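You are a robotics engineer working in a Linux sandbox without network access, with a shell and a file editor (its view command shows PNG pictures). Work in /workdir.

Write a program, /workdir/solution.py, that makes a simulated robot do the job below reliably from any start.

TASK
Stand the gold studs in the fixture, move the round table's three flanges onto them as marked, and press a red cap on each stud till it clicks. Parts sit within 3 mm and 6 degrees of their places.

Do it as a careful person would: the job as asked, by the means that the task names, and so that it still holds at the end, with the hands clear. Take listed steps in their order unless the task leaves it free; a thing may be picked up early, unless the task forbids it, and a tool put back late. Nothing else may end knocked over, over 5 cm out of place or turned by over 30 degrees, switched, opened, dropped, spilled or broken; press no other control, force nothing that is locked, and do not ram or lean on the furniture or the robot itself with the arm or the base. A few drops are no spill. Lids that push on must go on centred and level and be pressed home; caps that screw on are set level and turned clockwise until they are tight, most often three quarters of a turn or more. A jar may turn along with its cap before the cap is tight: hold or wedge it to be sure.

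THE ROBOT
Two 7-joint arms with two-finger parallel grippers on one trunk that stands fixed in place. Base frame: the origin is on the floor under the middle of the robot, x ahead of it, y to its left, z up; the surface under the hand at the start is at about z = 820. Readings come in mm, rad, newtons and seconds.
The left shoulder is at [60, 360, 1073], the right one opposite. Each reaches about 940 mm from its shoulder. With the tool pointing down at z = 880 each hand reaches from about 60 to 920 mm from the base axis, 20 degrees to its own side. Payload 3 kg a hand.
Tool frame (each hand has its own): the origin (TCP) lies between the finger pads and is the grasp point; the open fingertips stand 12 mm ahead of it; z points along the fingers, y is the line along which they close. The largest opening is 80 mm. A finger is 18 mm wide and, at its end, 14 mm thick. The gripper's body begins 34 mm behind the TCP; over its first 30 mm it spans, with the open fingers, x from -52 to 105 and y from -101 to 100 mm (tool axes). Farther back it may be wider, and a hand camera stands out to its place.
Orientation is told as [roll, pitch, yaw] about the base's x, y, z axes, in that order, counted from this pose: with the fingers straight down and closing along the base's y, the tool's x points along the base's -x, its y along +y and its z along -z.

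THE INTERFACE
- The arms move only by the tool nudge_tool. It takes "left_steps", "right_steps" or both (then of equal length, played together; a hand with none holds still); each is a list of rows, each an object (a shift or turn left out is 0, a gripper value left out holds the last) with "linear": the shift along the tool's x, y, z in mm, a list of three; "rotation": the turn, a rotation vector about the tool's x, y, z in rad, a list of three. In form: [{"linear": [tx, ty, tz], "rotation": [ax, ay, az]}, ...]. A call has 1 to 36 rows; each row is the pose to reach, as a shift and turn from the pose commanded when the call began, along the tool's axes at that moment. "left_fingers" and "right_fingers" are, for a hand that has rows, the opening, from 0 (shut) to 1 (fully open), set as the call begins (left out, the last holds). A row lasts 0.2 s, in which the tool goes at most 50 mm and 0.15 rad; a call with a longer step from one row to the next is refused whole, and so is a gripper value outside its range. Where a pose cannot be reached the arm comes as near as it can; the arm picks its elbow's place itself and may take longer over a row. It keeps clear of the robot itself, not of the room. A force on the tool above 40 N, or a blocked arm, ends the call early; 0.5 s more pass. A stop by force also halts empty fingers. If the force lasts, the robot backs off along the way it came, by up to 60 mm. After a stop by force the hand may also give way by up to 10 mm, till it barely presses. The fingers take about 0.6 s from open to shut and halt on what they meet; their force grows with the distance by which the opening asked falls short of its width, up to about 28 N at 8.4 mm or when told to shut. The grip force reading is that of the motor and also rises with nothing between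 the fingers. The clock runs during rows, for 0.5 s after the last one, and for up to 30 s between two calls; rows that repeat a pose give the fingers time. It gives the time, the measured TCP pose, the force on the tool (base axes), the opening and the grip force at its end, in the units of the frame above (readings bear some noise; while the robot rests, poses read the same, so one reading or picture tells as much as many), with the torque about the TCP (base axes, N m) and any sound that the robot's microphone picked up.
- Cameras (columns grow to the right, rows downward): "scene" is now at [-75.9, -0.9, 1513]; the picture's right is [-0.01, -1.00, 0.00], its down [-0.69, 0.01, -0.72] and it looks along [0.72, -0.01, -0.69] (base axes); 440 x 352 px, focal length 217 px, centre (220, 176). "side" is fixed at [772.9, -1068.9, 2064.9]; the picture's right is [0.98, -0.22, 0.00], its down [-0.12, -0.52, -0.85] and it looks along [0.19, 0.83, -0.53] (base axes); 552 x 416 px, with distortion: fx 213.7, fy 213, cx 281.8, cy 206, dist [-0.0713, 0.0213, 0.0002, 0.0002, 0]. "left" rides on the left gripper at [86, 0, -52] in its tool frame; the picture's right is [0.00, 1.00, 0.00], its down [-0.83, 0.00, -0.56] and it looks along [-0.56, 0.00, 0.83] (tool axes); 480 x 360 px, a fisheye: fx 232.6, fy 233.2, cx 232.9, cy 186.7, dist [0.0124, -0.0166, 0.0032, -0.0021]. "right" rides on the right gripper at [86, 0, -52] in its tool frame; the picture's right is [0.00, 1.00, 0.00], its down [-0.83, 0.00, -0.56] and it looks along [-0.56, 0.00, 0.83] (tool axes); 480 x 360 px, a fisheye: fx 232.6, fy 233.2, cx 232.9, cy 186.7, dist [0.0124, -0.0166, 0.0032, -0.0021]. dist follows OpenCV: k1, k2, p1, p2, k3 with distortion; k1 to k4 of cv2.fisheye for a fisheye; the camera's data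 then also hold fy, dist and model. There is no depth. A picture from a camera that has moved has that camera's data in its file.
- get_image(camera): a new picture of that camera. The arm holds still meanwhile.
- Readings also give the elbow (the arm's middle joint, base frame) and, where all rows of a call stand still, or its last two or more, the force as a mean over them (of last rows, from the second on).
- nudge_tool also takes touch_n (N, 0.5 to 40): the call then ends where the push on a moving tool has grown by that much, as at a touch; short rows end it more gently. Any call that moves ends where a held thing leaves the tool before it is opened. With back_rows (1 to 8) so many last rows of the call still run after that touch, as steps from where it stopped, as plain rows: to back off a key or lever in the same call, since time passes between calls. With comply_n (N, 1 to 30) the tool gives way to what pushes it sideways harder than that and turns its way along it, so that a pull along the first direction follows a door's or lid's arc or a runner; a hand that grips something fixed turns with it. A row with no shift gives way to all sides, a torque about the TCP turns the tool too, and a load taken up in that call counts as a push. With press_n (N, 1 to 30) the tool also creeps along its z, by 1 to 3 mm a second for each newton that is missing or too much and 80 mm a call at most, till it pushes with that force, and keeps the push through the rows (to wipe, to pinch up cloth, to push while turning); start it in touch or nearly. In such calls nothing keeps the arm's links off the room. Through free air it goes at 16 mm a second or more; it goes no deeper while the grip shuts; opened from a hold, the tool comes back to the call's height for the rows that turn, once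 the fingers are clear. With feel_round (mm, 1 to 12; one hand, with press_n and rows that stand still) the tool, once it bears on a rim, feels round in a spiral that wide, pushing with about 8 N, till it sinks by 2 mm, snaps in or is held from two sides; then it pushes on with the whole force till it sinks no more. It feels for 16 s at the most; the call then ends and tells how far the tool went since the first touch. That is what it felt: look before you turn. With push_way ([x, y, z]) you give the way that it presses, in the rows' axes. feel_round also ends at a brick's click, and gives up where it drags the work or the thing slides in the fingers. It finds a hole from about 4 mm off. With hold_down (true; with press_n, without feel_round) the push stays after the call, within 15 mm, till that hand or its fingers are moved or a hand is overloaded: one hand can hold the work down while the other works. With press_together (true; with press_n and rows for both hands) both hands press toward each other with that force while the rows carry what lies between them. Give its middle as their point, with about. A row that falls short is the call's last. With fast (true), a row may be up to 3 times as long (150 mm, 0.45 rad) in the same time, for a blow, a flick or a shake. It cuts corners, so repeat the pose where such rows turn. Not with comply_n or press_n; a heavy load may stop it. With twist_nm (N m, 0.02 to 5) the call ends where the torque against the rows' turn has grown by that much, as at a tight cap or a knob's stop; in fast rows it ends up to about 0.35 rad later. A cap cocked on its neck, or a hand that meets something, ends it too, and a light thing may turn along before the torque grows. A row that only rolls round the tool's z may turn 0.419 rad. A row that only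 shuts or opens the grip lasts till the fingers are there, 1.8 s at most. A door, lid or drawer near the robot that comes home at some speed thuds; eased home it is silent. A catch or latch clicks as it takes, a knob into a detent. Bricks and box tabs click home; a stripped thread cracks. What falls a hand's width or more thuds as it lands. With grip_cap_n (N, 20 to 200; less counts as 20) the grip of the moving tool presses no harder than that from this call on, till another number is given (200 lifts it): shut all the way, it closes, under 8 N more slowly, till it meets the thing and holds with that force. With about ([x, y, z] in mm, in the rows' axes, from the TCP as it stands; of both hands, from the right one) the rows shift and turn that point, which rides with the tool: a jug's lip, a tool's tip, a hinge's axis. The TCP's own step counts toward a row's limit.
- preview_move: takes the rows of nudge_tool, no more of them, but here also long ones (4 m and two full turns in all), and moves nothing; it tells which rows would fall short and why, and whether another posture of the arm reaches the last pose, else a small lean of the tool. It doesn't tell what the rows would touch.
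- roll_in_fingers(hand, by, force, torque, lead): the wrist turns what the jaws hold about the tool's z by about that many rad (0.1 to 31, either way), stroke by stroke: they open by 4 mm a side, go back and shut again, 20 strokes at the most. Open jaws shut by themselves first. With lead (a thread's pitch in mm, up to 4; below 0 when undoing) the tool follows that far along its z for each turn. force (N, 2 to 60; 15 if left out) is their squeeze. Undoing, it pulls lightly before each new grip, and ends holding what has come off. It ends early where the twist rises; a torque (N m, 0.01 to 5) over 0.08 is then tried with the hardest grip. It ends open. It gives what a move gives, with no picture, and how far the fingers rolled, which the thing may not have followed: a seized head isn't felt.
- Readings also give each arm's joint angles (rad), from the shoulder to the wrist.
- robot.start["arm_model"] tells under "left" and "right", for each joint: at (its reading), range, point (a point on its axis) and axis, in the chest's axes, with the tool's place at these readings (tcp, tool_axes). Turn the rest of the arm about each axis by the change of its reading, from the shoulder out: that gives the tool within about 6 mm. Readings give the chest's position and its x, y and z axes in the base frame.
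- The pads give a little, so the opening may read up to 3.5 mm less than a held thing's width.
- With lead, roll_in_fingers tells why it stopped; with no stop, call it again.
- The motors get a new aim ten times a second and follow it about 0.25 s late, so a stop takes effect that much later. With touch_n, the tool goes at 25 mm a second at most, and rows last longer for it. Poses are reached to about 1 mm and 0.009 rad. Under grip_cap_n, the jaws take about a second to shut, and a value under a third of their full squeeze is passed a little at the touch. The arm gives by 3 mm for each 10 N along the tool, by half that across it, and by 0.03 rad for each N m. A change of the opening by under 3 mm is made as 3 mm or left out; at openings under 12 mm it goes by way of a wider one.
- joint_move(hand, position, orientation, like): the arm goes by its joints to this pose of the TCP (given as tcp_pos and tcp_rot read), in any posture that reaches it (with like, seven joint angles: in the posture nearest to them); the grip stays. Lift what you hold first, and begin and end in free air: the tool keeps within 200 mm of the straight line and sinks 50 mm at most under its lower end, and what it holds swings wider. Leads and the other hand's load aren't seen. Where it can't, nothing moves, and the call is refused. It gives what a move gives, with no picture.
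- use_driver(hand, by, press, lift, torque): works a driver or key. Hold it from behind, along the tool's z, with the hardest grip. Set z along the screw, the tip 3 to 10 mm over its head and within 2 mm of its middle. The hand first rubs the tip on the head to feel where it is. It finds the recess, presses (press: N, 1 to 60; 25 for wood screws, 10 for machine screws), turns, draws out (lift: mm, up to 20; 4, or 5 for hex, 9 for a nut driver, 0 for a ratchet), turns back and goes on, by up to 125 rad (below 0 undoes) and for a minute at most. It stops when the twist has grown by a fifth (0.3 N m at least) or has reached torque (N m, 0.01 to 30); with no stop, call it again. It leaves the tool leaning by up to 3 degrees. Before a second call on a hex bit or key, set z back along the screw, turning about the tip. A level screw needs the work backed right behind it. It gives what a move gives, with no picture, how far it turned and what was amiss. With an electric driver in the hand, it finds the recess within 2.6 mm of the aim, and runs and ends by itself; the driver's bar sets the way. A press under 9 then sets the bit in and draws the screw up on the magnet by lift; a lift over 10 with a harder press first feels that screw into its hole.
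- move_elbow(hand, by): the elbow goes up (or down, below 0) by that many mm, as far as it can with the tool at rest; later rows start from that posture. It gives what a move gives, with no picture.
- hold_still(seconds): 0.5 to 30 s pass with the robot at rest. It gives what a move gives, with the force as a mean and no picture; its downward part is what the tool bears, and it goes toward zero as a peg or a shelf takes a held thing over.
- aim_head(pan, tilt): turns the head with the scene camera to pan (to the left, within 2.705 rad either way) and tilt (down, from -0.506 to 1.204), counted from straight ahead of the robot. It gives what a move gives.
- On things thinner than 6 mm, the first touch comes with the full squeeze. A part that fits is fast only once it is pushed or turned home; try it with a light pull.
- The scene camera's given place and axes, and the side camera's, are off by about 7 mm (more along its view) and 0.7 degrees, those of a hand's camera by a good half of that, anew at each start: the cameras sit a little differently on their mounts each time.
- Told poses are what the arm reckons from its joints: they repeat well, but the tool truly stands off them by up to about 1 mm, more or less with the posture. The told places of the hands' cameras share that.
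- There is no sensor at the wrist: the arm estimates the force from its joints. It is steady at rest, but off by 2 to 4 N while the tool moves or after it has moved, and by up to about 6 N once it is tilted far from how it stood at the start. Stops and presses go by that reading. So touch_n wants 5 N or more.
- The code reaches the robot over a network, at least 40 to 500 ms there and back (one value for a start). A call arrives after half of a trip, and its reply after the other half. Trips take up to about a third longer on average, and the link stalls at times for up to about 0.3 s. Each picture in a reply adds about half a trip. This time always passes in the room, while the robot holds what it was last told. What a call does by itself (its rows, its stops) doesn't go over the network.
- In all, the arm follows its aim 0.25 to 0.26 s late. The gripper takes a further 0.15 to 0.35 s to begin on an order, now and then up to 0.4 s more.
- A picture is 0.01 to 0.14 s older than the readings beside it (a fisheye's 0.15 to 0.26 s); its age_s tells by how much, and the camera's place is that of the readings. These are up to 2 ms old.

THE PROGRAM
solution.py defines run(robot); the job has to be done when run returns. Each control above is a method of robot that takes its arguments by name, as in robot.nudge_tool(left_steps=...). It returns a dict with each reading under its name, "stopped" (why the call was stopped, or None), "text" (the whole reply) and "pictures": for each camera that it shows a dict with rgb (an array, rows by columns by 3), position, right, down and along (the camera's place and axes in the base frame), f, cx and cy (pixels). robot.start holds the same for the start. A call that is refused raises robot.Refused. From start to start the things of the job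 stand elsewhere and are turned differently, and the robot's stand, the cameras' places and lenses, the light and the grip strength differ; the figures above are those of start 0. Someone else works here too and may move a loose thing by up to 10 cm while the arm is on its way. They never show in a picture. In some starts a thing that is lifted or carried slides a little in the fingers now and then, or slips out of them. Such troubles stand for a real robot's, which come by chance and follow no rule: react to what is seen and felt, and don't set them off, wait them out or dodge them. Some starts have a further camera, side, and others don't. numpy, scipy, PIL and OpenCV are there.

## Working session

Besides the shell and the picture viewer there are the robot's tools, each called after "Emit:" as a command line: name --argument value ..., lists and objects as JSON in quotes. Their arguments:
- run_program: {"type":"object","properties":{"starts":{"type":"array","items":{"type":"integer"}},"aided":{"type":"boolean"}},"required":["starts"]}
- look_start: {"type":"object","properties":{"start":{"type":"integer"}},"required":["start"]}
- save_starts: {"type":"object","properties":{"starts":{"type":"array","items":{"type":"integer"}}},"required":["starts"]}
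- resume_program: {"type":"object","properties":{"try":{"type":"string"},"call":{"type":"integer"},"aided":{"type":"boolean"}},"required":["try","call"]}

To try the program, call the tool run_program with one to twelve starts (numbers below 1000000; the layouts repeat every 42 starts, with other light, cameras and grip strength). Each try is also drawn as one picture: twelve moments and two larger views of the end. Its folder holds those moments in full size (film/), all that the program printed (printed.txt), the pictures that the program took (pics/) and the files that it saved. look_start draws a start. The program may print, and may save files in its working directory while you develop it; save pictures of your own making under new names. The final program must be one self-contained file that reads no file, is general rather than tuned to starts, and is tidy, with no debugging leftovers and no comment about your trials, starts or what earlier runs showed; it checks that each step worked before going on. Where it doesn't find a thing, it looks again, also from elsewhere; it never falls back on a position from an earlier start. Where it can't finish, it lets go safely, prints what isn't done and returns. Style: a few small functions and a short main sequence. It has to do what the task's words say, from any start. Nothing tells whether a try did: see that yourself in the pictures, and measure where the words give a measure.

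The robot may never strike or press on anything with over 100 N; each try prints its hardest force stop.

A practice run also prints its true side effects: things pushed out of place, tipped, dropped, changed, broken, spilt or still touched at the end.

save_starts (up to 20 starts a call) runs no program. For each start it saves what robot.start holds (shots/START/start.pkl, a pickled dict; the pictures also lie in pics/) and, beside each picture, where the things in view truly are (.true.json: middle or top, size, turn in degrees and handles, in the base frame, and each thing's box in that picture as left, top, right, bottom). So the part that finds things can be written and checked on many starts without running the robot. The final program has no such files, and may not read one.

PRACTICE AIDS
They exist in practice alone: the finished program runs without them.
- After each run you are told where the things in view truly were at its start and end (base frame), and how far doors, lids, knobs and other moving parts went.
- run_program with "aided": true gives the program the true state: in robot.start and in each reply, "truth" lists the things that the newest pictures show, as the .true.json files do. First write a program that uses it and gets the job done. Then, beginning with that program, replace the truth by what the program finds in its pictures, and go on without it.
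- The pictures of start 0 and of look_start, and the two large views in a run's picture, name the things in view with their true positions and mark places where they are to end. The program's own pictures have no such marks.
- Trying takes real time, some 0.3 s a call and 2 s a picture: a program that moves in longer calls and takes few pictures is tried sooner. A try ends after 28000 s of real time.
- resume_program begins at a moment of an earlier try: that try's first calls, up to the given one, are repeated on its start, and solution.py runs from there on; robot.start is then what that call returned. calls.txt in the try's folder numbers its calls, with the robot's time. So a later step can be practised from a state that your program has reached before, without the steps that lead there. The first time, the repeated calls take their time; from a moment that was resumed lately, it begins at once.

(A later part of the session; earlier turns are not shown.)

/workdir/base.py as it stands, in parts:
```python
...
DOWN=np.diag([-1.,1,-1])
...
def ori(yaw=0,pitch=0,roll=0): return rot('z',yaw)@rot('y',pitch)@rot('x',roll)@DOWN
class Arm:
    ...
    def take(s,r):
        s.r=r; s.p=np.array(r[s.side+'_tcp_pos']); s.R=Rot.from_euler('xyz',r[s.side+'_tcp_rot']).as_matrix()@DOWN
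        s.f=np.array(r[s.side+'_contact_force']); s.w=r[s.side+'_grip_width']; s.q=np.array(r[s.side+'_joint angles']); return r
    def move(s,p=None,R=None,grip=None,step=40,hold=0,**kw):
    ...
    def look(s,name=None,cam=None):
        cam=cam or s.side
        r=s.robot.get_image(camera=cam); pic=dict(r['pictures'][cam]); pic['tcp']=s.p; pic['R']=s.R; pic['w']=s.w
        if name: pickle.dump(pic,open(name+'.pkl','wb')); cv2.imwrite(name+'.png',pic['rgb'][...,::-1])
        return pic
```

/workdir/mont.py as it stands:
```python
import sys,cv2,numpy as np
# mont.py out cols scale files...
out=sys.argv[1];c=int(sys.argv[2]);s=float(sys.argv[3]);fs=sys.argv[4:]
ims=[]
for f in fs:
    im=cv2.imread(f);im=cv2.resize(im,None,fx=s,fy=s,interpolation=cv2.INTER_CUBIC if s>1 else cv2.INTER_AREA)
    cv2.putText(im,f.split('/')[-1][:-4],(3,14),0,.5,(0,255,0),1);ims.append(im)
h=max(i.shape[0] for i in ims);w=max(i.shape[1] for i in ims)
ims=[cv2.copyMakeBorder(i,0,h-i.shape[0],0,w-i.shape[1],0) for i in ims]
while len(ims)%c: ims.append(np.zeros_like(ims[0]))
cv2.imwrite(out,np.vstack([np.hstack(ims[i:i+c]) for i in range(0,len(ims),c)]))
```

View /workdir/v/m2.png

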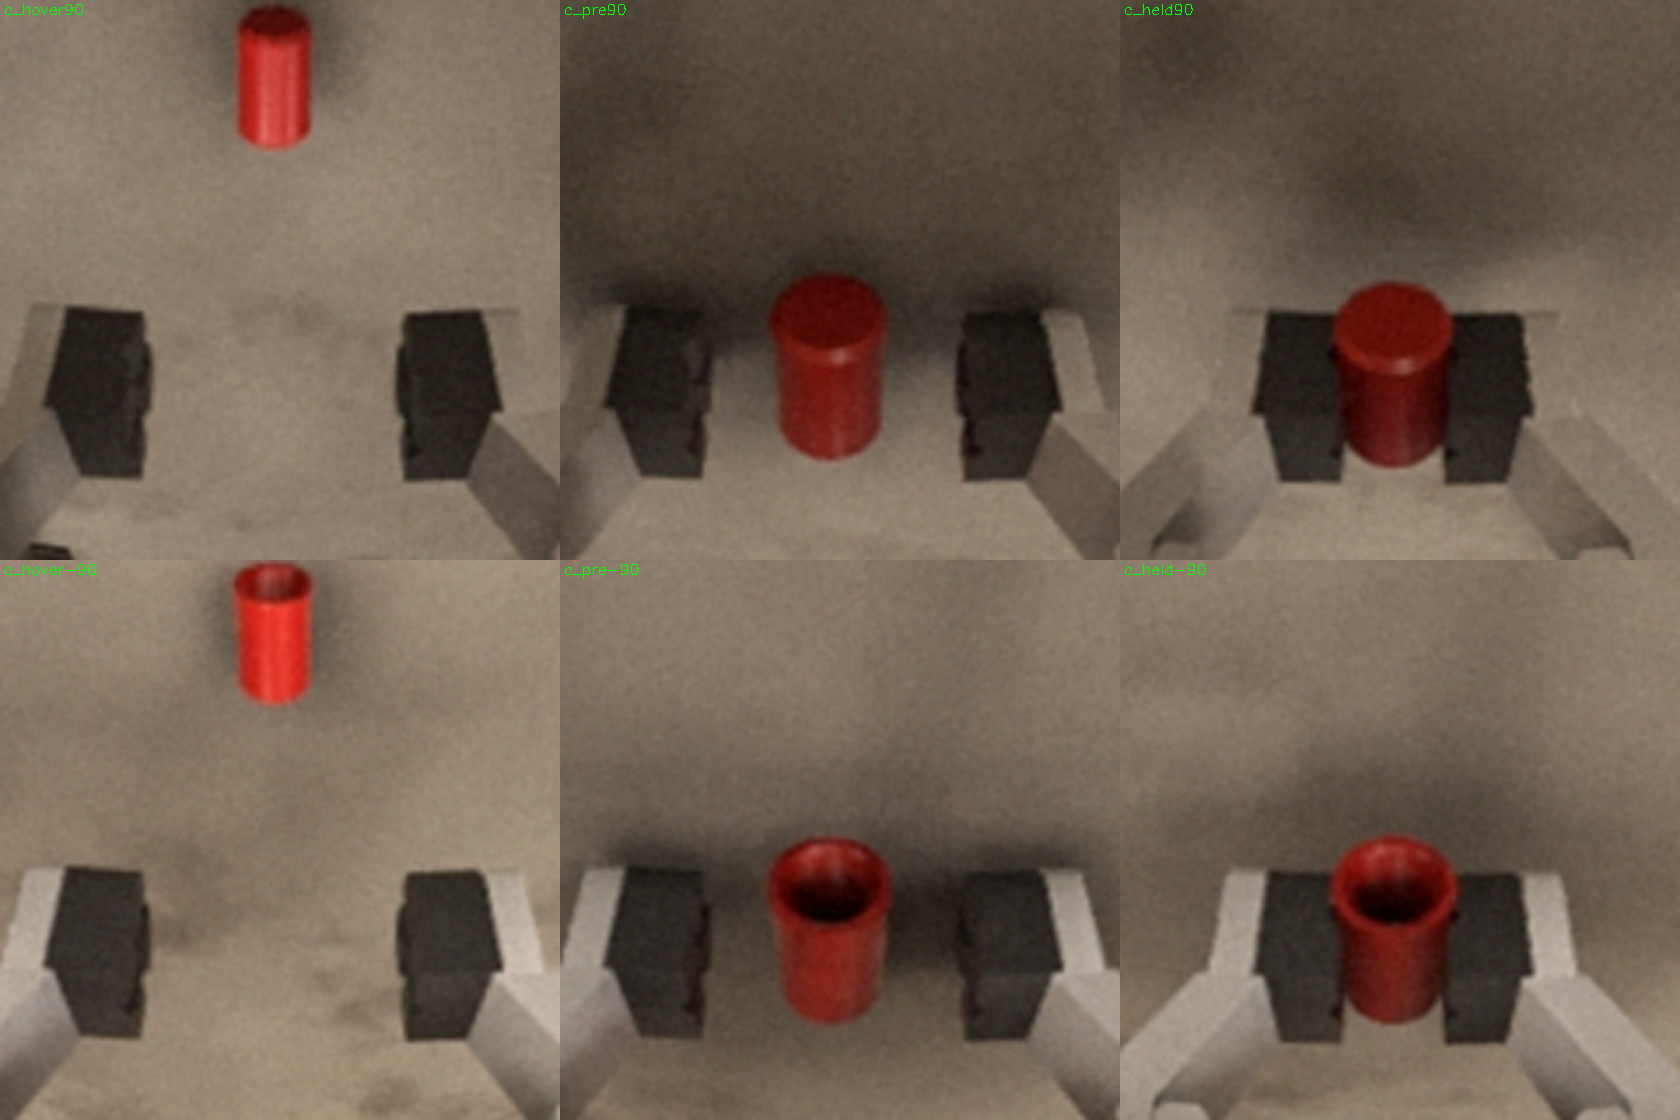

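```bash
cd /workdir
cat base.py > solution.py; cat >> solution.py <<'E'

def run(robot):
    L=Arm(robot,'left'); R=Arm(robot,'right')
    np.set_printoptions(precision=2,suppress=True)
    def caps(pic): return [(t['centre'],t['yaw'],t['tilt']) for t in robot.get_image(camera='right')['truth'] if 'cap' in t['name'] and t['centre'][0]<520]
    R.move([449,-146,900],ori(90)); R.move([449,-146,834]); R.move(grip=0); R.move([449,-146,850]); R.move([470,-150,850],ori(0)); R.move([470,-150,834.3]); R.move(grip=30); R.move([470,-150,900]); print(caps(0))
    for pitch,z0 in ((0,838),(-25,846),(-32,856),(-42,872),(42,846),(52,852),(64,866)):
        R.move([470,-330,900],ori(0,pitch)); R.move([470,-330,z0]); r=R.move([470,-330,z0-32],step=1,touch_n=5); print(pitch,R.p,np.degrees(Rot.from_matrix(R.R@DOWN).as_euler('xyz')),r['stopped'][:60],R.q)
        R.move([470,-330,900])
    R.move([470,-150,900],ori(0))
E
```

```text
(no output)
```

Emit:
resume_program --try "012_start0" --call 94 --aided true

```text
start 0: the program ran to its end; ended at 210 s after 38 calls; force stops 0; side effects: none; picture: runs/013_start0/film.png
truly, at the start (base frame, mm): gold stud middle [634.0, 267.0, 827.0], turned 91.0 degrees; gold stud middle [651.0, 218.0, 838.0], turned -99.0 degrees; gold stud middle [547.0, 35.0, 838.0], turned -56.0 degrees; gold stud middle [574.0, -15.0, 838.0], turned 151.0 degrees; gold stud middle [655.0, -261.0, 838.0], turned -24.0 degrees; gold stud middle [725.0, 21.0, 838.0], turned 55.0 degrees; brass flange middle [748.0, 196.0, 893.0], turned 13.0 degrees; copper flange middle [832.0, 358.0, 894.0], turned 16.0 degrees; blue flange middle [684.0, 345.0, 894.0], turned 73.0 degrees; red thread cap middle [672.0, -205.0, 827.0], turned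 176.0 degrees; red thread cap middle [603.0, 107.0, 831.0], turned -93.0 degrees; red thread cap middle [713.0, -65.0, 827.0], turned 29.0 degrees; red thread cap middle [703.0, -210.0, 827.0], turned -155.0 degrees; red thread cap middle [726.0, 90.0, 827.0], turned 67.0 degrees; red thread cap middle [550.0, -325.0, 827.0], turned 144.0 degrees; round table index button middle [631.0, -9.0, 865.0], slid to -0.0 (shut 0.0, open 4.0)
truly, at the end (base frame, mm): gold stud middle [634.0, 267.0, 827.0], turned 91.0 degrees; gold stud middle [651.0, 218.0, 838.0], turned -99.0 degrees; gold stud middle [575.0, 128.0, 851.0], turned -44.0 degrees; gold stud middle [574.0, -15.0, 838.0], turned 151.0 degrees; gold stud middle [655.0, -261.0, 838.0], turned -24.0 degrees; gold stud middle [725.0, 21.0, 838.0], turned 55.0 degrees; brass flange middle [748.0, 196.0, 893.0], turned 13.0 degrees; copper flange middle [832.0, 358.0, 894.0], turned 16.0 degrees; blue flange middle [684.0, 345.0, 894.0], turned 73.0 degrees; red thread cap middle [672.0, -205.0, 827.0], turned 176.0 degrees; red thread cap middle [603.0, 107.0, 831.0], turned -93.0 degrees; red thread cap middle [713.0, -65.0, 827.0], turned 29.0 degrees; red thread cap middle [703.0, -210.0, 827.0], turned -155.0 degrees; red thread cap middle [726.0, 90.0, 827.0], turned 67.0 degrees; red thread cap middle [471.0, -150.0, 827.0], turned 91.0 degrees; round table index button middle [631.0, -9.0, 865.0], slid to -0.0 (shut 0.0, open 4.0)
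truly, parts that move: round table index button slides from 0 (shut) to 4 (open) mm: -0 at the start, -0 to -0 on the way, -0 at the end; round table power switch turns from 0 (shut) to 90 (open) degrees: 0 at the start, 0 to 0 on the way, 0 at the end
[([471.0, -150.0, 827.0], 91.0, 90)]
0 [ 470.8 -329.8  832.5] [ 0.11 -0.11 -0.11] stopped in row 9 (right hand): the force on the tool changed [ 0.45  0.13 -0.34  2.69  0.14  0.33 -0.03]
-25 [ 469.9 -330.   835.1] [ -0.29 -24.81   0.29] stopped in row 13 (right hand): the force on the tool change [-0.98  0.29  0.83  2.59 -2.14  0.15  1.89]
-32 [ 469.3 -329.8  835.6] [ -1.15 -26.18  -0.11] stopped in row 24 (right hand): the force on the tool change [-1.25  0.39  1.09  2.63 -2.11  0.28  1.81]
-42 [ 470.  -330.   846.4] [ -0.17 -41.48   0.23] stopped in row 28 (right hand): the force on the tool change [-1.69  0.98  1.34  2.79 -2.51  0.77  1.68]
42 [ 470.7 -330.6  835.2] [ 0.23 42.    0.  ] stopped in row 14 (right hand): the force on the tool change [-1.06  0.99  1.18  2.09 -0.68  1.55  0.63]
52 [ 470.4 -330.2  834.6] [ 0.11 52.2   0.29] stopped in row 21 (right hand): the force on the tool change [-0.95  1.03  1.1   1.95 -0.59  1.72  0.61]
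64 [ 470.2 -329.8  847.6] [-0.17 64.29 -0.57] stopped in row 20 (right hand): the force on the tool change [-0.84  1.09  1.03  1.79 -0.48  1.93  0.61]
```

```bash
cd /workdir
cat base.py > solution.py; cat >> solution.py <<'E'

def run(robot):
    L=Arm(robot,'left'); R=Arm(robot,'right')
    np.set_printoptions(precision=2,suppress=True)
    def caps(c='right'): return [(t['centre'],t['yaw'],t['tilt']) for t in robot.get_image(camera=c)['truth'] if 'cap' in t['name'] and (t['centre'][0]<520 or t['centre'][2]>840)]
    R.move([471,-150,834]); R.move(grip=0); R.move([471,-150,850]); R.move([470,-20,850],ori(90)); R.move([470,-20,834.3]); R.move(grip=30); R.move([470,-20,900]); c=caps(); print(c)
    R.move([450,-400,1050],ori(0))
    c=np.array(c[0][0],float)
    p=np.array([c[0],c[1]-6,836.3])
    L.move([470,0,920],ori(90,0),grip=26)
    L.move([470,0,900],ori(90,-30)); L.move(p+[0,0,15],ori(90,-30)); L.move(p,ori(90,-30)); L.move(p,ori(90,-30)); print(L.p-p,L.q); L.move(grip=0); print(L.w); L.look('u_grip')
    L.move(p+[0,0,25]); L.move(p+[0,0,25],ori(90,53)); print(L.q,np.degrees(Rot.from_matrix(L.R@DOWN).as_euler('xyz'))); print(caps('left'))
    L.move([p[0],p[1],841]);  L.move([p[0],p[1],840]); print(L.p,caps('left')); L.look('u_set')
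    L.move(grip=30); print(caps('left')); L.look('u_rel')
    L.move(L.p+[0,25,35]); L.move(L.p+[0,0,30],ori(90)); L.look('u_after'); c=caps('left'); print(c)
    c=np.array(c[0][0],float)
    L.move([c[0],c[1],890],ori(0)); L.move([c[0],c[1],841],ori(0));L.move([c[0],c[1],841],ori(0)); L.look('k_pre'); L.move(grip=0); print(L.w,L.p,caps('left')); L.look('k_grip'); g=L.p.copy()
    L.move([c[0],c[1],910]); L.move([575.2,128.2,900],ori(0)); L.move([575.2,128.2,894],ori(0));L.move([575.2,128.2,894],ori(0)); L.look('k_hover'); print(L.p,caps('left'))
E
```

```text
(no output)
```

Emit:
resume_program --try "013_start0" --call 102 --aided true

```text
start 0: the program ran to its end; ended at 193 s after 43 calls; force stops 0; side effects: thread cap is still touched; picture: runs/014_start0/film.png
truly, at the start (base frame, mm): gold stud middle [634.0, 267.0, 827.0], turned 91.0 degrees; gold stud middle [651.0, 218.0, 838.0], turned -99.0 degrees; gold stud middle [547.0, 35.0, 838.0], turned -56.0 degrees; gold stud middle [574.0, -15.0, 838.0], turned 151.0 degrees; gold stud middle [655.0, -261.0, 838.0], turned -24.0 degrees; gold stud middle [725.0, 21.0, 838.0], turned 55.0 degrees; brass flange middle [748.0, 196.0, 893.0], turned 13.0 degrees; copper flange middle [832.0, 358.0, 894.0], turned 16.0 degrees; blue flange middle [684.0, 345.0, 894.0], turned 73.0 degrees; red thread cap middle [672.0, -205.0, 827.0], turned 176.0 degrees; red thread cap middle [603.0, 107.0, 831.0], turned -93.0 degrees; red thread cap middle [713.0, -65.0, 827.0], turned 29.0 degrees; red thread cap middle [703.0, -210.0, 827.0], turned -155.0 degrees; red thread cap middle [726.0, 90.0, 827.0], turned 67.0 degrees; red thread cap middle [550.0, -325.0, 827.0], turned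 144.0 degrees; round table index button middle [631.0, -9.0, 865.0], slid to -0.0 (shut 0.0, open 4.0)
truly, at the end (base frame, mm): gold stud middle [634.0, 267.0, 827.0], turned 91.0 degrees; gold stud middle [651.0, 218.0, 838.0], turned -99.0 degrees; gold stud middle [575.0, 128.0, 851.0], turned -44.0 degrees; gold stud middle [574.0, -15.0, 838.0], turned 151.0 degrees; gold stud middle [655.0, -261.0, 838.0], turned -24.0 degrees; gold stud middle [725.0, 21.0, 838.0], turned 55.0 degrees; brass flange middle [748.0, 196.0, 893.0], turned 13.0 degrees; copper flange middle [832.0, 358.0, 894.0], turned 16.0 degrees; blue flange middle [684.0, 345.0, 894.0], turned 73.0 degrees; red thread cap middle [672.0, -205.0, 827.0], turned 176.0 degrees; red thread cap middle [603.0, 107.0, 831.0], turned -93.0 degrees; red thread cap middle [713.0, -65.0, 827.0], turned 29.0 degrees; red thread cap middle [703.0, -210.0, 827.0], turned -155.0 degrees; red thread cap middle [574.0, 128.0, 886.0], turned 162.0 degrees; round table power switch middle [631.0, 52.0, 872.0], turned to 0.0 degrees (shut 0.0, open 90.0); round table index button middle [631.0, -9.0, 865.0], slid to -0.0 (shut 0.0, open 4.0)
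truly, parts that move: round table index button slides from 0 (shut) to 4 (open) mm: -0 at the start, -0 to -0 on the way, -0 at the end; round table power switch turns from 0 (shut) to 90 (open) degrees: 0 at the start, 0 to 0 on the way, 0 at the end; small round table turns from 0 (shut) to 360 (open) degrees: 0 at the start, 0 to 0 on the way, 0 at the end
[([475.0, -19.0, 827.0], 179.0, 90)]
[0.1 0.2 0.4] [ 1.81  1.1  -1.14  1.8   0.62  1.25  2.  ]
13.2
[ 1.44  0.53 -0.85  2.29  1.92  1.04  0.72] [ 0.11 53.23 90.18]
[([476.0, -33.0, 855.0], 162.0, 7)]
[474.8 -25.1 839.9] [([476.0, -33.0, 833.0], 162.0, 7)]
[([476.0, -31.0, 832.0], 162.0, 0)]
[([476.0, -31.0, 832.0], 162.0, 0)]
13.2 [476.5 -31.  841.1] [([476.0, -31.0, 832.0], 162.0, 0)]
[574.9 127.7 894.7] [([574.0, 128.0, 886.0], 162.0, 0)]
```

```bash
cd /workdir; tail -2 runs/014_start0/calls.txt; cat base.py > solution.py; cat >> solution.py <<'E'

def run(robot):
    L=Arm(robot,'left'); R=Arm(robot,'right')
    np.set_printoptions(precision=2,suppress=True)
    def caps(c='left'): return [(t['centre'],t['yaw'],t['tilt']) for t in robot.get_image(camera=c)['truth'] if ('cap' in t['name'] or 'stud' in t['name']) and (t['centre'][2]>840)]
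    def ex(r): return {a:b for a,b in r.items() if not a.startswith(('left','right','chest','head','text','truth','pictures','stopped in'))}
    for off in [(2.5,0),(0,2),(1.2,0),(0,-1),(0,0)]:
        t=np.array([575.7+off[0],128+off[1],894])
        L.move(t,ori(0)); L.move(t,ori(0))
        r=L.move(t-[0,0,20],ori(0),step=1,touch_n=5); print(off,'touch',L.p,L.f,ex(r),caps()); L.look('k_touch%g_%g'%off)
        if L.p[2]<884: break
        L.move(L.p+[0,0,4])
    r=L.take(robot.nudge_tool(left_steps=[dict(linear=[0,0,0])]*15,press_n=15)); print('press',L.p,L.f,L.w,ex(r),caps()); L.look('k_press')
    r=L.take(robot.nudge_tool(left_steps=[dict(linear=[0,0,0])]*15,press_n=25)); print('press',L.p,L.f,L.w,ex(r),caps()); L.look('k_press2')
    L.move(grip=26); L.move(L.p+[0,0,30]); L.look('k_rel'); print(caps())
E
```

```text
144 192.7 s get_image
145 192.8 s get_image
```

Emit:
resume_program --try "014_start0" --call 145 --aided true

```text
start 0: the program ran to its end; ended at 210 s after 15 calls; force stops 0; side effects: none; picture: runs/015_start0/film.png
truly, at the start (base frame, mm): gold stud middle [634.0, 267.0, 827.0], turned 91.0 degrees; gold stud middle [651.0, 218.0, 838.0], turned -99.0 degrees; gold stud middle [547.0, 35.0, 838.0], turned -56.0 degrees; gold stud middle [574.0, -15.0, 838.0], turned 151.0 degrees; gold stud middle [655.0, -261.0, 838.0], turned -24.0 degrees; gold stud middle [725.0, 21.0, 838.0], turned 55.0 degrees; brass flange middle [748.0, 196.0, 893.0], turned 13.0 degrees; copper flange middle [832.0, 358.0, 894.0], turned 16.0 degrees; blue flange middle [684.0, 345.0, 894.0], turned 73.0 degrees; red thread cap middle [672.0, -205.0, 827.0], turned 176.0 degrees; red thread cap middle [603.0, 107.0, 831.0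], turned -93.0 degrees; red thread cap middle [713.0, -65.0, 827.0], turned 29.0 degrees; red thread cap middle [703.0, -210.0, 827.0], turned -155.0 degrees; red thread cap middle [726.0, 90.0, 827.0], turned 67.0 degrees; red thread cap middle [550.0, -325.0, 827.0], turned 144.0 degrees; round table index button middle [631.0, -9.0, 865.0], slid to -0.0 (shut 0.0, open 4.0)
truly, at the end (base frame, mm): gold stud middle [634.0, 267.0, 827.0], turned 91.0 degrees; gold stud middle [651.0, 218.0, 838.0], turned -99.0 degrees; gold stud middle [575.0, 129.0, 851.0], turned -45.0 degrees; gold stud middle [574.0, -15.0, 838.0], turned 151.0 degrees; gold stud middle [655.0, -261.0, 838.0], turned -24.0 degrees; gold stud middle [725.0, 21.0, 838.0], turned 55.0 degrees; brass flange middle [748.0, 196.0, 893.0], turned 13.0 degrees; copper flange middle [832.0, 358.0, 894.0], turned 16.0 degrees; blue flange middle [684.0, 345.0, 894.0], turned 73.0 degrees; red thread cap middle [672.0, -205.0, 827.0], turned 176.0 degrees; red thread cap middle [603.0, 107.0, 831.0], turned -93.0 degrees; red thread cap middle [713.0, -65.0, 827.0], turned 29.0 degrees; red thread cap middle [703.0, -210.0, 827.0], turned -155.0 degrees; red thread cap middle [726.0, 90.0, 827.0], turned 67.0 degrees; red thread cap middle [575.0, 129.0, 860.0], turned 165.0 degrees; round table power switch middle [631.0, 52.0, 872.0], turned to 0.0 degrees (shut 0.0, open 90.0)
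truly, parts that move: round table index button slides from 0 (shut) to 4 (open) mm: -0 at the start, -0 to -0 on the way, -0 at the end; round table power switch turns from 0 (shut) to 90 (open) degrees: 0 at the start, 0 to 0 on the way, 0 at the end; small round table turns from 0 (shut) to 360 (open) degrees: 0 at the start, 0 to 0 on the way, 0 at the end
(2.5, 0) touch [578.2 127.9 873.9] [-1.5  0.3 -0.5] {'stopped': None, 'time_s': 199.1} [([577.0, 128.0, 852.0], -46.0, 4), ([577.0, 128.0, 865.0], 162.0, 0)]
press [578.3 128.3 868.3] [-5.5  3.  14. ] 13.2 {'stopped': None, 'time_s': 203.0, 'heard': 'snap'} [([577.0, 128.0, 851.0], -46.0, 3), ([577.0, 128.0, 860.0], 163.0, 3)]
press [579.5 128.4 866.8] [-3.8  3.2 23.9] 13.2 {'stopped': None, 'time_s': 206.9} [([577.0, 129.0, 851.0], -45.0, 4), ([578.0, 129.0, 860.0], 165.0, 5)]
[([575.0, 129.0, 851.0], -45.0, 0), ([575.0, 129.0, 860.0], 165.0, 0)]
```

```bash
cd /workdir
cat base.py > solution.py; cat >> solution.py <<'E'

def run(robot):
    L=Arm(robot,'left'); R=Arm(robot,'right')
    np.set_printoptions(precision=2,suppress=True)
    def tr(c='left'): return [(t['centre'],t['yaw'],t['tilt']) for t in robot.get_image(camera=c)['truth'] if ('blue' in t['name'] or 'stud' in t['name']) and (t['centre'][2]>840 or 'blue' in t['name'])]
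    def ex(r): return {a:b for a,b in r.items() if not a.startswith(('left','right','chest','head','text','truth','pictures','stopped in'))}
    L.move([520,100,930]); L.move([574,-15,920],ori(0),grip=24); L.move([574,-15,870]); L.move([574,-15,848],step=10,touch_n=6); L.move(grip=0); print(L.p,L.w)
    L.move([574,-15,930]); L.move([575.3,220.4,930],ori(0)); L.move([575.3,220.4,868],ori(0)); L.move([575.3,220.4,868],ori(0))
    r=L.move(L.p-[0,0,10],step=1,touch_n=5); print(L.p)
    if L.p[2]>861.8: r=L.take(robot.nudge_tool(left_steps=[dict(linear=[0,0,0])]*3,press_n=8,feel_round=3)); print(L.p,ex(r))
    L.move(grip=26); L.move(L.p+[0,0,90]); print(tr())
    a=np.radians(73); n=np.array([np.sin(a),-np.cos(a),0])
    p=np.array([684,345,903])-28*n
    L.move(p+[0,0,60],ori(73),grip=30); L.look('f_hover'); L.move(p+[0,0,15]); r=L.move(p,step=2,touch_n=6); print(L.p,ex(r)); L.look('f_pre'); L.move(grip=0); print(L.w,L.p,tr()); L.look('f_grip')
    L.move(p+[0,0,20]); print(L.w,tr()); L.move([430,300,923],ori(90));  L.move([430,300,842],ori(90)); r=L.move([430,300,825],step=2,touch_n=5); print(L.p,tr()); L.move(grip=30); L.move(L.p+[0,0,60]); c=tr(); print(c); L.look('g_hover')
E
```

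```text
(no output)
```

Emit:
resume_program --try "010_start0" --call 49 --aided true

```text
start 0: the program ran to its end; ended at 120 s after 32 calls; force stops 0; side effects: none; picture: runs/016_start0/film.png
truly, at the start (base frame, mm): gold stud middle [634.0, 267.0, 827.0], turned 91.0 degrees; gold stud middle [651.0, 218.0, 838.0], turned -99.0 degrees; gold stud middle [547.0, 35.0, 838.0], turned -56.0 degrees; gold stud middle [574.0, -15.0, 838.0], turned 151.0 degrees; gold stud middle [655.0, -261.0, 838.0], turned -24.0 degrees; gold stud middle [725.0, 21.0, 838.0], turned 55.0 degrees; brass flange middle [748.0, 196.0, 893.0], turned 13.0 degrees; copper flange middle [832.0, 358.0, 894.0], turned 16.0 degrees; blue flange middle [684.0, 345.0, 894.0], turned 73.0 degrees; red thread cap middle [672.0, -205.0, 827.0], turned 176.0 degrees; red thread cap middle [603.0, 107.0, 831.0], turned -93.0 degrees; red thread cap middle [713.0, -65.0, 827.0], turned 29.0 degrees; red thread cap middle [703.0, -210.0, 827.0], turned -155.0 degrees; red thread cap middle [726.0, 90.0, 827.0], turned 67.0 degrees; red thread cap middle [550.0, -325.0, 827.0], turned 144.0 degrees; round table index button middle [631.0, -9.0, 865.0], slid to -0.0 (shut 0.0, open 4.0)
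truly, at the end (base frame, mm): gold stud middle [634.0, 267.0, 827.0], turned 91.0 degrees; gold stud middle [651.0, 218.0, 838.0], turned -99.0 degrees; gold stud middle [575.0, 128.0, 851.0], turned -44.0 degrees; gold stud middle [575.0, 220.0, 851.0], turned 158.0 degrees; gold stud middle [655.0, -261.0, 838.0], turned -24.0 degrees; gold stud middle [725.0, 21.0, 838.0], turned 55.0 degrees; brass flange middle [748.0, 196.0, 893.0], turned 13.0 degrees; copper flange middle [832.0, 358.0, 894.0], turned 16.0 degrees; blue flange middle [457.0, 300.0, 823.0], turned 90.0 degrees; red thread cap middle [672.0, -205.0, 827.0], turned 176.0 degrees; red thread cap middle [713.0, -65.0, 827.0], turned 29.0 degrees; red thread cap middle [703.0, -210.0, 827.0], turned -155.0 degrees; red thread cap middle [550.0, -325.0, 827.0], turned 144.0 degrees; round table power switch middle [631.0, 52.0, 872.0], turned to 0.0 degrees (shut 0.0, open 90.0); round table index button middle [631.0, -9.0, 865.0], slid to -0.0 (shut 0.0, open 4.0); zinc-plated flange middle [634.0, 619.0, 839.0], turned 167.0 degrees
truly, parts that move: round table index button slides from 0 (shut) to 4 (open) mm: -0 at the start, -0 to -0 on the way, -0 at the end; round table power switch turns from 0 (shut) to 90 (open) degrees: 0 at the start, 0 to 0 on the way, 0 at the end; small round table turns from 0 (shut) to 360 (open) degrees: 0 at the start, 0 to 0 on the way, 0 at the end
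[573.8 -15.3 847.8] 8.8
[575.9 219.9 863.7]
[574.4 219.5 859.8] {'stopped': 'stopped in row 3 (left hand): it sank and bears again, or is held from two sides; the commanded pose is now the measured one', 'time_s': 99.1, 'the left tool went since the first touch': [-1.8, -0.1, -3.7]}
[([575.0, 128.0, 851.0], -44.0, 0), ([575.0, 220.0, 851.0], 158.0, 0), ([684.0, 345.0, 894.0], 73.0, 3)]
[656.8 353.4 902.7] {'stopped': None, 'time_s': 107.8}
16.6 [656.9 353.5 902.9] [([575.0, 128.0, 851.0], -44.0, 0), ([575.0, 220.0, 851.0], 158.0, 0), ([683.0, 346.0, 894.0], 73.0, 3)]
16.6 [([575.0, 128.0, 851.0], -44.0, 0), ([575.0, 220.0, 851.0], 158.0, 0), ([683.0, 345.0, 914.0], 73.0, 3)]
[429.6 300.  834.4] [([575.0, 128.0, 851.0], -44.0, 0), ([575.0, 220.0, 851.0], 158.0, 0), ([457.0, 300.0, 825.0], 90.0, 2)]
[([575.0, 128.0, 851.0], -44.0, 0), ([575.0, 220.0, 851.0], 158.0, 0), ([457.0, 300.0, 823.0], 90.0, 0)]
```

```bash
cd /workdir; tail -1 runs/016_start0/calls.txt; cat base.py > solution.py; cat >> solution.py <<'E'

def run(robot):
    L=Arm(robot,'left'); R=Arm(robot,'right')
    np.set_printoptions(precision=2,suppress=True)
    def tr(c='left'): return [(t['centre'],t['yaw'],t['tilt']) for t in robot.get_image(camera=c)['truth'] if ('blue' in t['name'] or 'stud' in t['name']) and (t['centre'][2]>840 or 'blue' in t['name'])]
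    def ex(r): return {a:(b[:70] if isinstance(b,str) else b) for a,b in r.items() if not a.startswith(('left','right','chest','head','text','truth','pictures','stopped in'))}
    L.move([430,300,845],ori(90));L.move([430,300,833.8],ori(90));L.move([430,300,833.8],ori(90)); L.look('g_pre'); L.move(grip=0); print(L.p,L.w,tr()); L.look('g_grip')
    L.move([430,300,892]); L.look('g_held'); print(tr())
    for off in [(0,0,0),(2.5,0,0),(0,2.5,0),(0,0,2.5),(3.5,0,0),(0,0,0)]:
        t=np.array([547.7+off[0],174.2+off[1],887]); O=ori(90+off[2])
        if off[2]: t[1]-=27*np.radians(off[2])
        L.move(t+[0,0,4],O);L.move(t,O); L.move(t,O); print(off,'hover',L.p,tr()); L.look('g_hover%g_%g_%g'%off)
        r=L.move(t-[0,0,18],O,step=1,touch_n=5); print('   touch',L.p,L.f,ex(r),tr()); L.look('g_touch%g_%g_%g'%off)
        if off==(0,0,0) and L.r['time_s']>150: break
        L.move([L.p[0],L.p[1],890],step=5)
    r=L.move([L.p[0],L.p[1],858],O,step=1,touch_n=5); print('   low',L.p,L.f,ex(r),tr())
    L.move(grip=26); print(tr()); L.move(L.p+[0,0,50]); print(tr()); L.look('g_done')
E
```

```text
81 119.5 s get_image
```

Emit:
resume_program --try "016_start0" --call 81 --aided true

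```text
start 0: the program ran to its end; ended at 181 s after 70 calls; force stops 0; side effects: none; picture: runs/017_start0/film.png
truly, at the start (base frame, mm): gold stud middle [634.0, 267.0, 827.0], turned 91.0 degrees; gold stud middle [651.0, 218.0, 838.0], turned -99.0 degrees; gold stud middle [547.0, 35.0, 838.0], turned -56.0 degrees; gold stud middle [574.0, -15.0, 838.0], turned 151.0 degrees; gold stud middle [655.0, -261.0, 838.0], turned -24.0 degrees; gold stud middle [725.0, 21.0, 838.0], turned 55.0 degrees; brass flange middle [748.0, 196.0, 893.0], turned 13.0 degrees; copper flange middle [832.0, 358.0, 894.0], turned 16.0 degrees; blue flange middle [684.0, 345.0, 894.0], turned 73.0 degrees; red thread cap middle [672.0, -205.0, 827.0], turned 176.0 degrees; red thread cap middle [603.0, 107.0, 831.0], turned -93.0 degrees; red thread cap middle [713.0, -65.0, 827.0], turned 29.0 degrees; red thread cap middle [703.0, -210.0, 827.0], turned -155.0 degrees; red thread cap middle [726.0, 90.0, 827.0], turned 67.0 degrees; red thread cap middle [550.0, -325.0, 827.0], turned 144.0 degrees; round table index button middle [631.0, -9.0, 865.0], slid to -0.0 (shut 0.0, open 4.0)
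truly, at the end (base frame, mm): gold stud middle [634.0, 267.0, 827.0], turned 91.0 degrees; gold stud middle [651.0, 218.0, 838.0], turned -99.0 degrees; gold stud middle [575.0, 129.0, 851.0], turned -44.0 degrees; gold stud middle [575.0, 221.0, 851.0], turned 158.0 degrees; gold stud middle [655.0, -261.0, 838.0], turned -24.0 degrees; gold stud middle [725.0, 21.0, 838.0], turned 55.0 degrees; brass flange middle [748.0, 196.0, 893.0], turned 13.0 degrees; copper flange middle [832.0, 358.0, 894.0], turned 16.0 degrees; blue flange middle [575.0, 175.0, 839.0], turned 91.0 degrees; red thread cap middle [672.0, -205.0, 827.0], turned 176.0 degrees; red thread cap middle [603.0, 107.0, 831.0], turned -93.0 degrees; red thread cap middle [713.0, -65.0, 827.0], turned 29.0 degrees; red thread cap middle [703.0, -210.0, 827.0], turned -155.0 degrees; red thread cap middle [726.0, 90.0, 827.0], turned 67.0 degrees; red thread cap middle [550.0, -325.0, 827.0], turned 144.0 degrees; round table power switch middle [631.0, 52.0, 872.0], turned to 0.0 degrees (shut 0.0, open 90.0)
truly, parts that move: round table index button slides from 0 (shut) to 4 (open) mm: -0 at the start, -0 to -0 on the way, -0 at the end; round table power switch turns from 0 (shut) to 90 (open) degrees: 0 at the start, 0 to 0 on the way, 0 at the end; small round table turns from 0 (shut) to 360 (open) degrees: 0 at the start, 0 to 0 on the way, 0 at the end
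[575.0, 220.0, 851.0], 158.0, 0), ([457.0, 300.0, 881.0], 91.0, 0)]
(0, 0, 0) hover [547.8 174.1 886.6] [([575.0, 128.0, 851.0], -44.0, 0), ([575.0, 220.0, 851.0], 158.0, 0), ([575.0, 174.0, 876.0], 91.0, 0)]
   touch [547.5 174.2 869.5] [-1.1 -1.7 -3.4] {'stopped': None, 'time_s': 132.7} [([575.0, 128.0, 851.0], -44.0, 0), ([575.0, 220.0, 851.0], 158.0, 0), ([575.0, 175.0, 859.0], 91.0, 0)]
(2.5, 0, 0) hover [549.9 173.5 887.5] [([575.0, 128.0, 851.0], -44.0, 0), ([575.0, 220.0, 851.0], 158.0, 0), ([577.0, 174.0, 877.0], 90.0, 0)]
   touch [550.2 174.4 869. ] [-1.8 -0.8 -3.4] {'stopped': None, 'time_s': 141.7} [([577.0, 129.0, 852.0], -45.0, 4), ([576.0, 221.0, 851.0], 157.0, 0), ([577.0, 175.0, 858.0], 91.0, 1)]
(0, 2.5, 0) hover [547.3 176.8 887.3] [([576.0, 129.0, 851.0], -45.0, 0), ([576.0, 221.0, 851.0], 157.0, 0), ([575.0, 177.0, 876.0], 91.0, 0)]
   touch [548.3 176.6 869.4] [-0.7  1.4 -2.3] {'stopped': None, 'time_s': 150.7} [([575.0, 130.0, 851.0], -45.0, 1), ([575.0, 222.0, 851.0], 157.0, 1), ([575.0, 177.0, 859.0], 90.0, 0)]
(0, 0, 2.5) hover [547.9 173.5 886.8] [([575.0, 129.0, 851.0], -45.0, 0), ([575.0, 221.0, 851.0], 157.0, 0), ([575.0, 175.0, 876.0], 93.0, 0)]
   touch [548.1 173.3 882.8] [-2.4 -0.4 -1.4] {'stopped': 'stopped in row 7 (left hand): the force on the tool changed by as much', 'time_s': 157.4} [([576.0, 129.0, 851.0], -45.0, 1), ([575.0, 221.0, 851.0], 157.0, 0), ([575.0, 175.0, 872.0], 93.0, 1)]
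(3.5, 0, 0) hover [551.6 174.  886.6] [([576.0, 129.0, 851.0], -45.0, 0), ([575.0, 221.0, 851.0], 157.0, 0), ([579.0, 174.0, 876.0], 91.0, 1)]
   touch [549.9 174.5 869.1] [-1.1  1.7 -1.4] {'stopped': None, 'time_s': 165.6} [([576.0, 129.0, 851.0], -45.0, 3), ([576.0, 221.0, 851.0], 158.0, 0), ([577.0, 175.0, 859.0], 91.0, 1)]
(0, 0, 0) hover [547.9 173.5 886.7] [([575.0, 129.0, 851.0], -44.0, 0), ([576.0, 221.0, 851.0], 158.0, 0), ([575.0, 174.0, 876.0], 91.0, 1)]
   touch [547.6 173.9 869.3] [ 1.   1.2 -2.1] {'stopped': None, 'time_s': 174.4} [([575.0, 129.0, 851.0], -44.0, 0), ([576.0, 221.0, 851.0], 158.0, 0), ([575.0, 174.0, 859.0], 91.0, 1)]
   low [547.6 174.1 857.6] [-1.3 -0.6 -2.5] {'stopped': None, 'time_s': 177.7} [([575.0, 129.0, 851.0], -44.0, 0), ([575.0, 221.0, 851.0], 158.0, 0), ([575.0, 174.0, 847.0], 91.0, 1)]
[([575.0, 129.0, 851.0], -44.0, 0), ([575.0, 221.0, 851.0], 158.0, 0), ([575.0, 175.0, 839.0], 91.0, 0)]
[([575.0, 129.0, 851.0], -44.0, 0), ([575.0, 221.0, 851.0], 158.0, 0), ([575.0, 175.0, 839.0], 91.0, 0)]
```

```bash
cd /workdir
python mont.py v/m1.png 4 1 runs/008_start0/[b-f][lr].png runs/008_start0/g.png runs/008_start0/h.png; ls runs/008_start0/film runs/017_start0/film
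```

```text
runs/008_start0/film:
00_0s.png
01_7s.png
02_20s.png
03_26s.png
04_31s.png
05_44s.png
06_55s.png
07_62s.png
08_67s.png
09_72s.png
10_99s.png
11_100s.png

runs/017_start0/film:
00_76s.png
01_83s.png
02_99s.png
03_104s.png
04_110s.png
05_117s.png
06_133s.png
07_142s.png
08_151s.png
09_159s.png
10_178s.png
11_181s.png
```

View /workdir/v/m1.png

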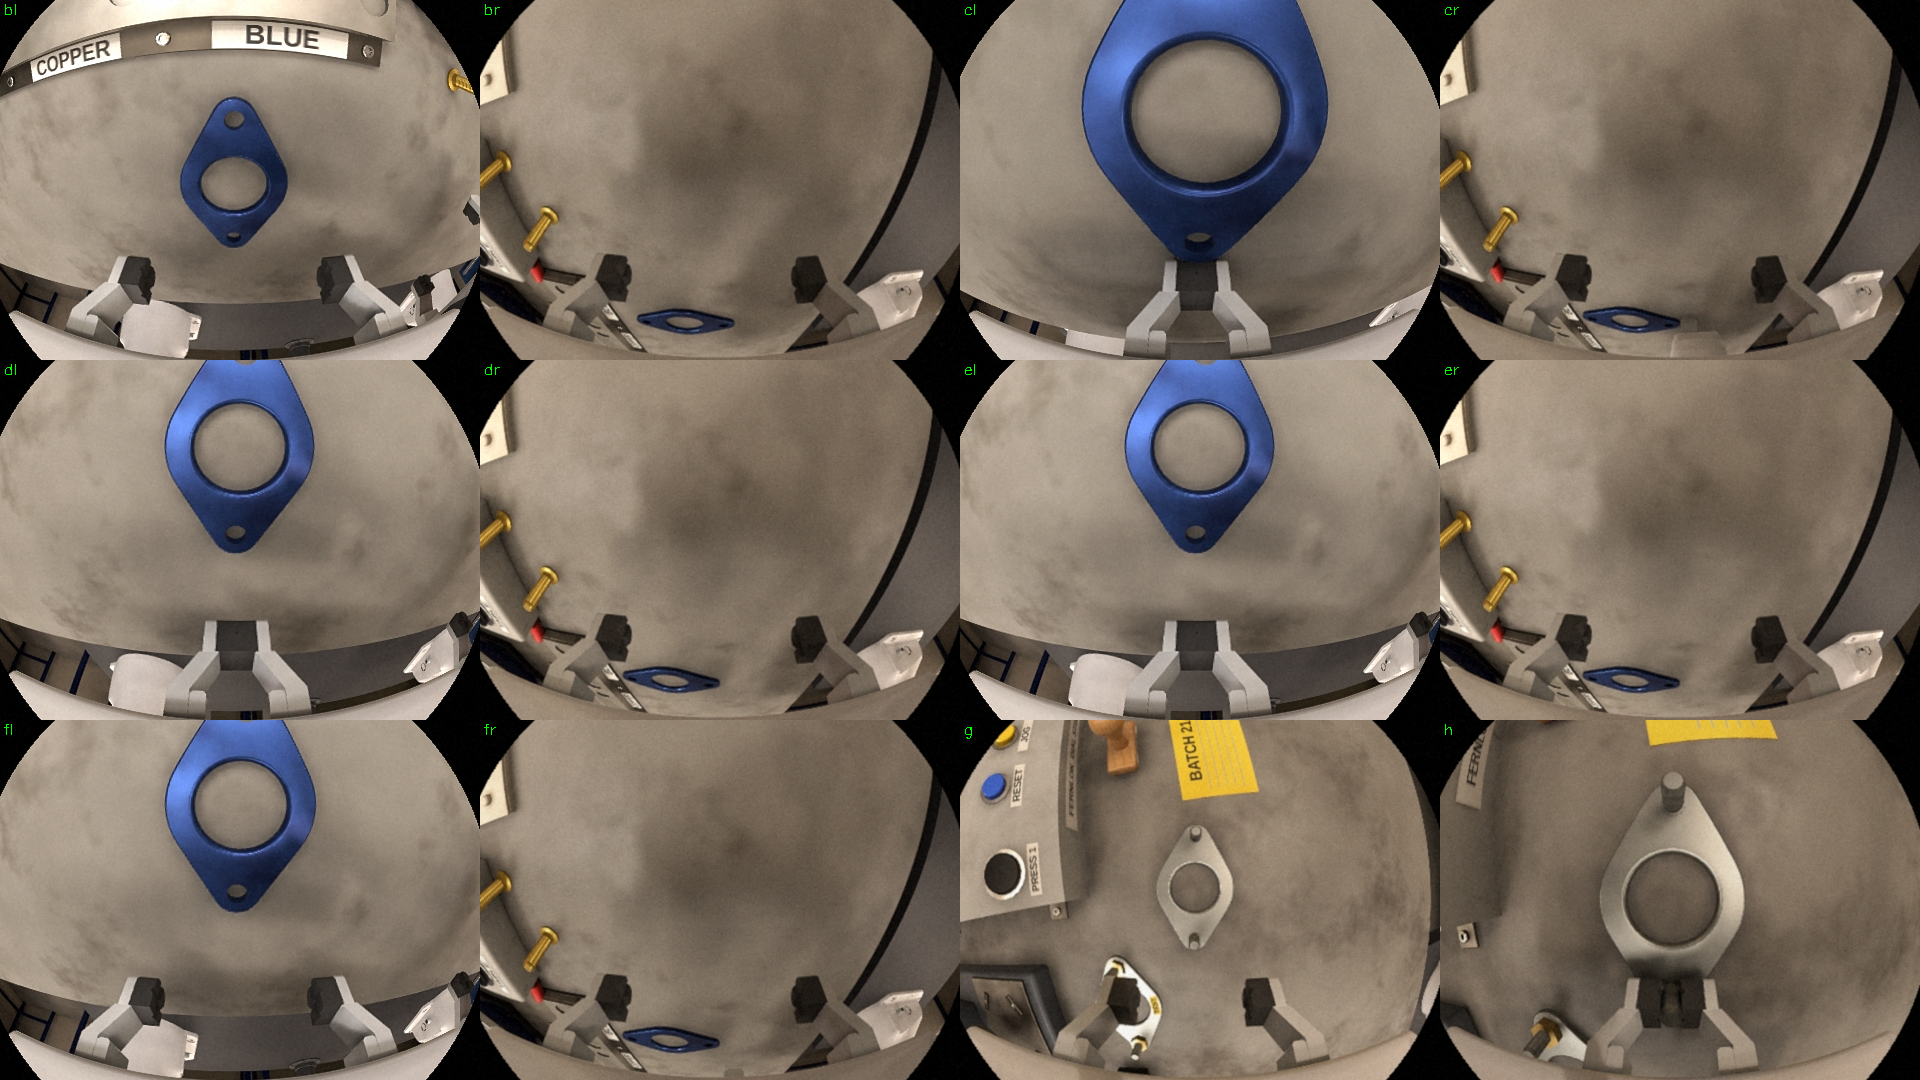

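View /workdir/runs/017_start0/film.png

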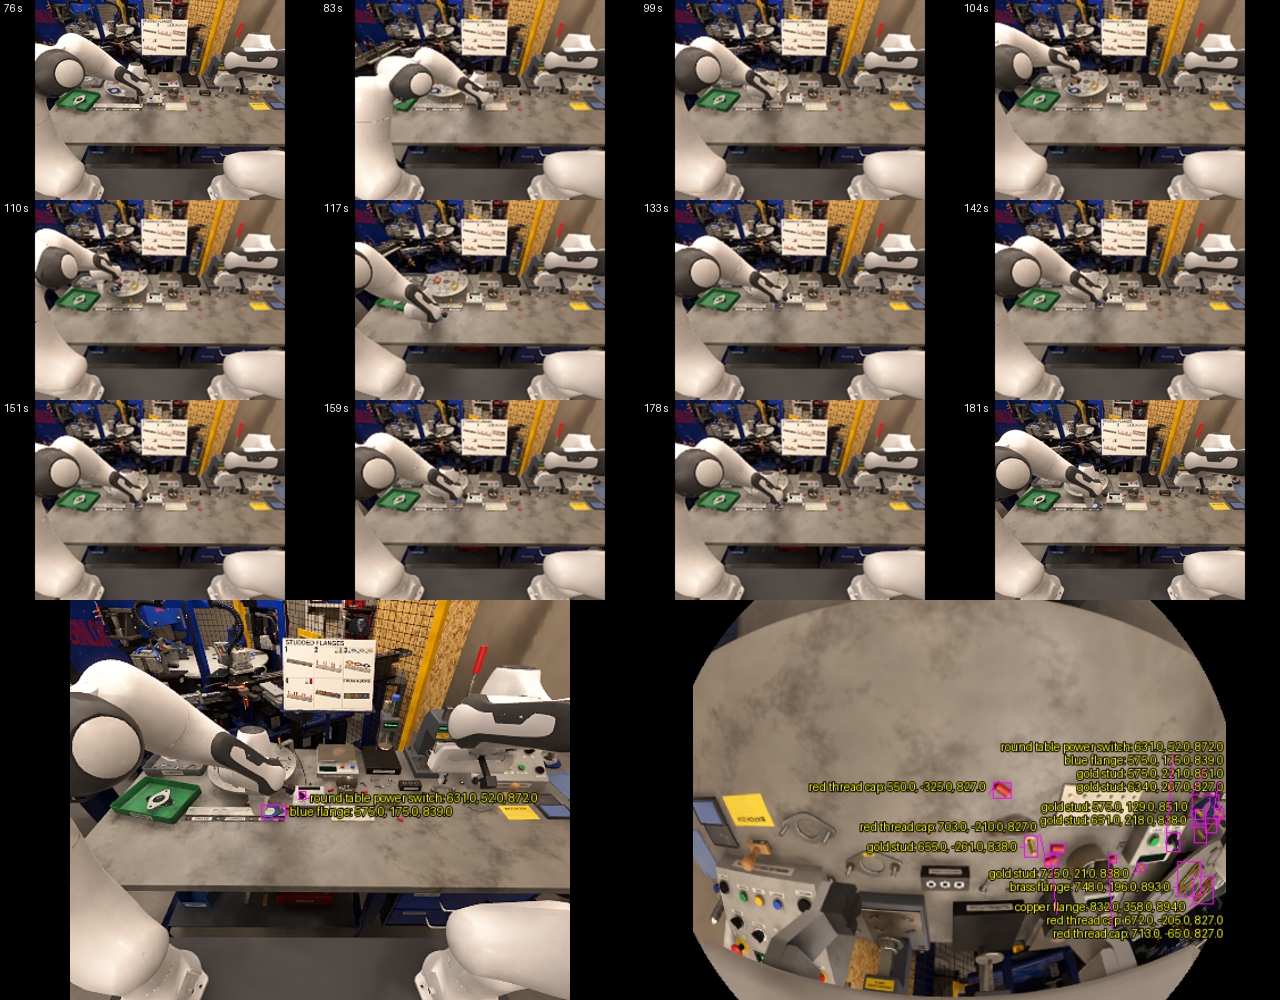

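```bash
cd /workdir; python mont.py v/m1.png 4 1 runs/007_start0/[a-f]*.png; cat runs/007_start0/solution.py | sed -n '/def run/,$p'
```

```text
def run(robot):
    L=Arm(robot,'left'); Rr=Arm(robot,'right')
    def weigh(tag):
        r=L.take(robot.hold_still(seconds=1)); print(tag,L.p,L.f,r['left_torque'],L.w,r['left_finger_force'])
    def see(tag):
        r=robot.get_image(camera='right'); print(tag,tr(r,'blue flange')); Rr.look(tag+'r'); L.look(tag+'l')
    Rr.move([420,-50,880],ori(90,0))
    L.move([684,345,950],ori(73-180)); weigh('empty')
    L.move([684,345,902],hold=1); L.move(grip=0,hold=4); weigh('grip')
    L.move([684,345,950]); weigh('lifted'); see('a')
    L.move([480,200,950],ori(-180)); weigh('moved')
    L.move([480,200,840]); r=L.move([480,200,820],touch_n=6,step=5); print(r['stopped']); weigh('down')
    L.move(grip=80,hold=4); L.move([480,200,900]); see('b')
    for k,(back,tilt) in enumerate([(48,25),(42,25)]):
        R=ori(-180,tilt)
        p=np.array([480-back,200,820+12*np.cos(np.radians(tilt))+9*np.sin(np.radians(tilt))+.5])
        L.move(p+[0,0,40],R,grip=70); L.move(p,R,hold=2); weigh('before'); print(L.q); L.move(grip=0,hold=6); weigh('lobe'); see('c%d'%k)
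        L.move(p+[0,0,50],step=15,hold=2); weigh('lobe lifted'); see('d%d'%k)
        robot.hold_still(seconds=10); weigh('later'); see('e%d'%k)
        L.move(p+[0,0,2],step=15); L.move(grip=70,hold=4);  L.move(p+[0,0,50]); see('f%d'%k)
```

View /workdir/v/m1.png

```text
read_image /workdir/v/m1.png failed: ret.returncode=1, ret.stderr=b'convert: the picture is 5120x6000 pixels; each side may be at most 4096\n'
```

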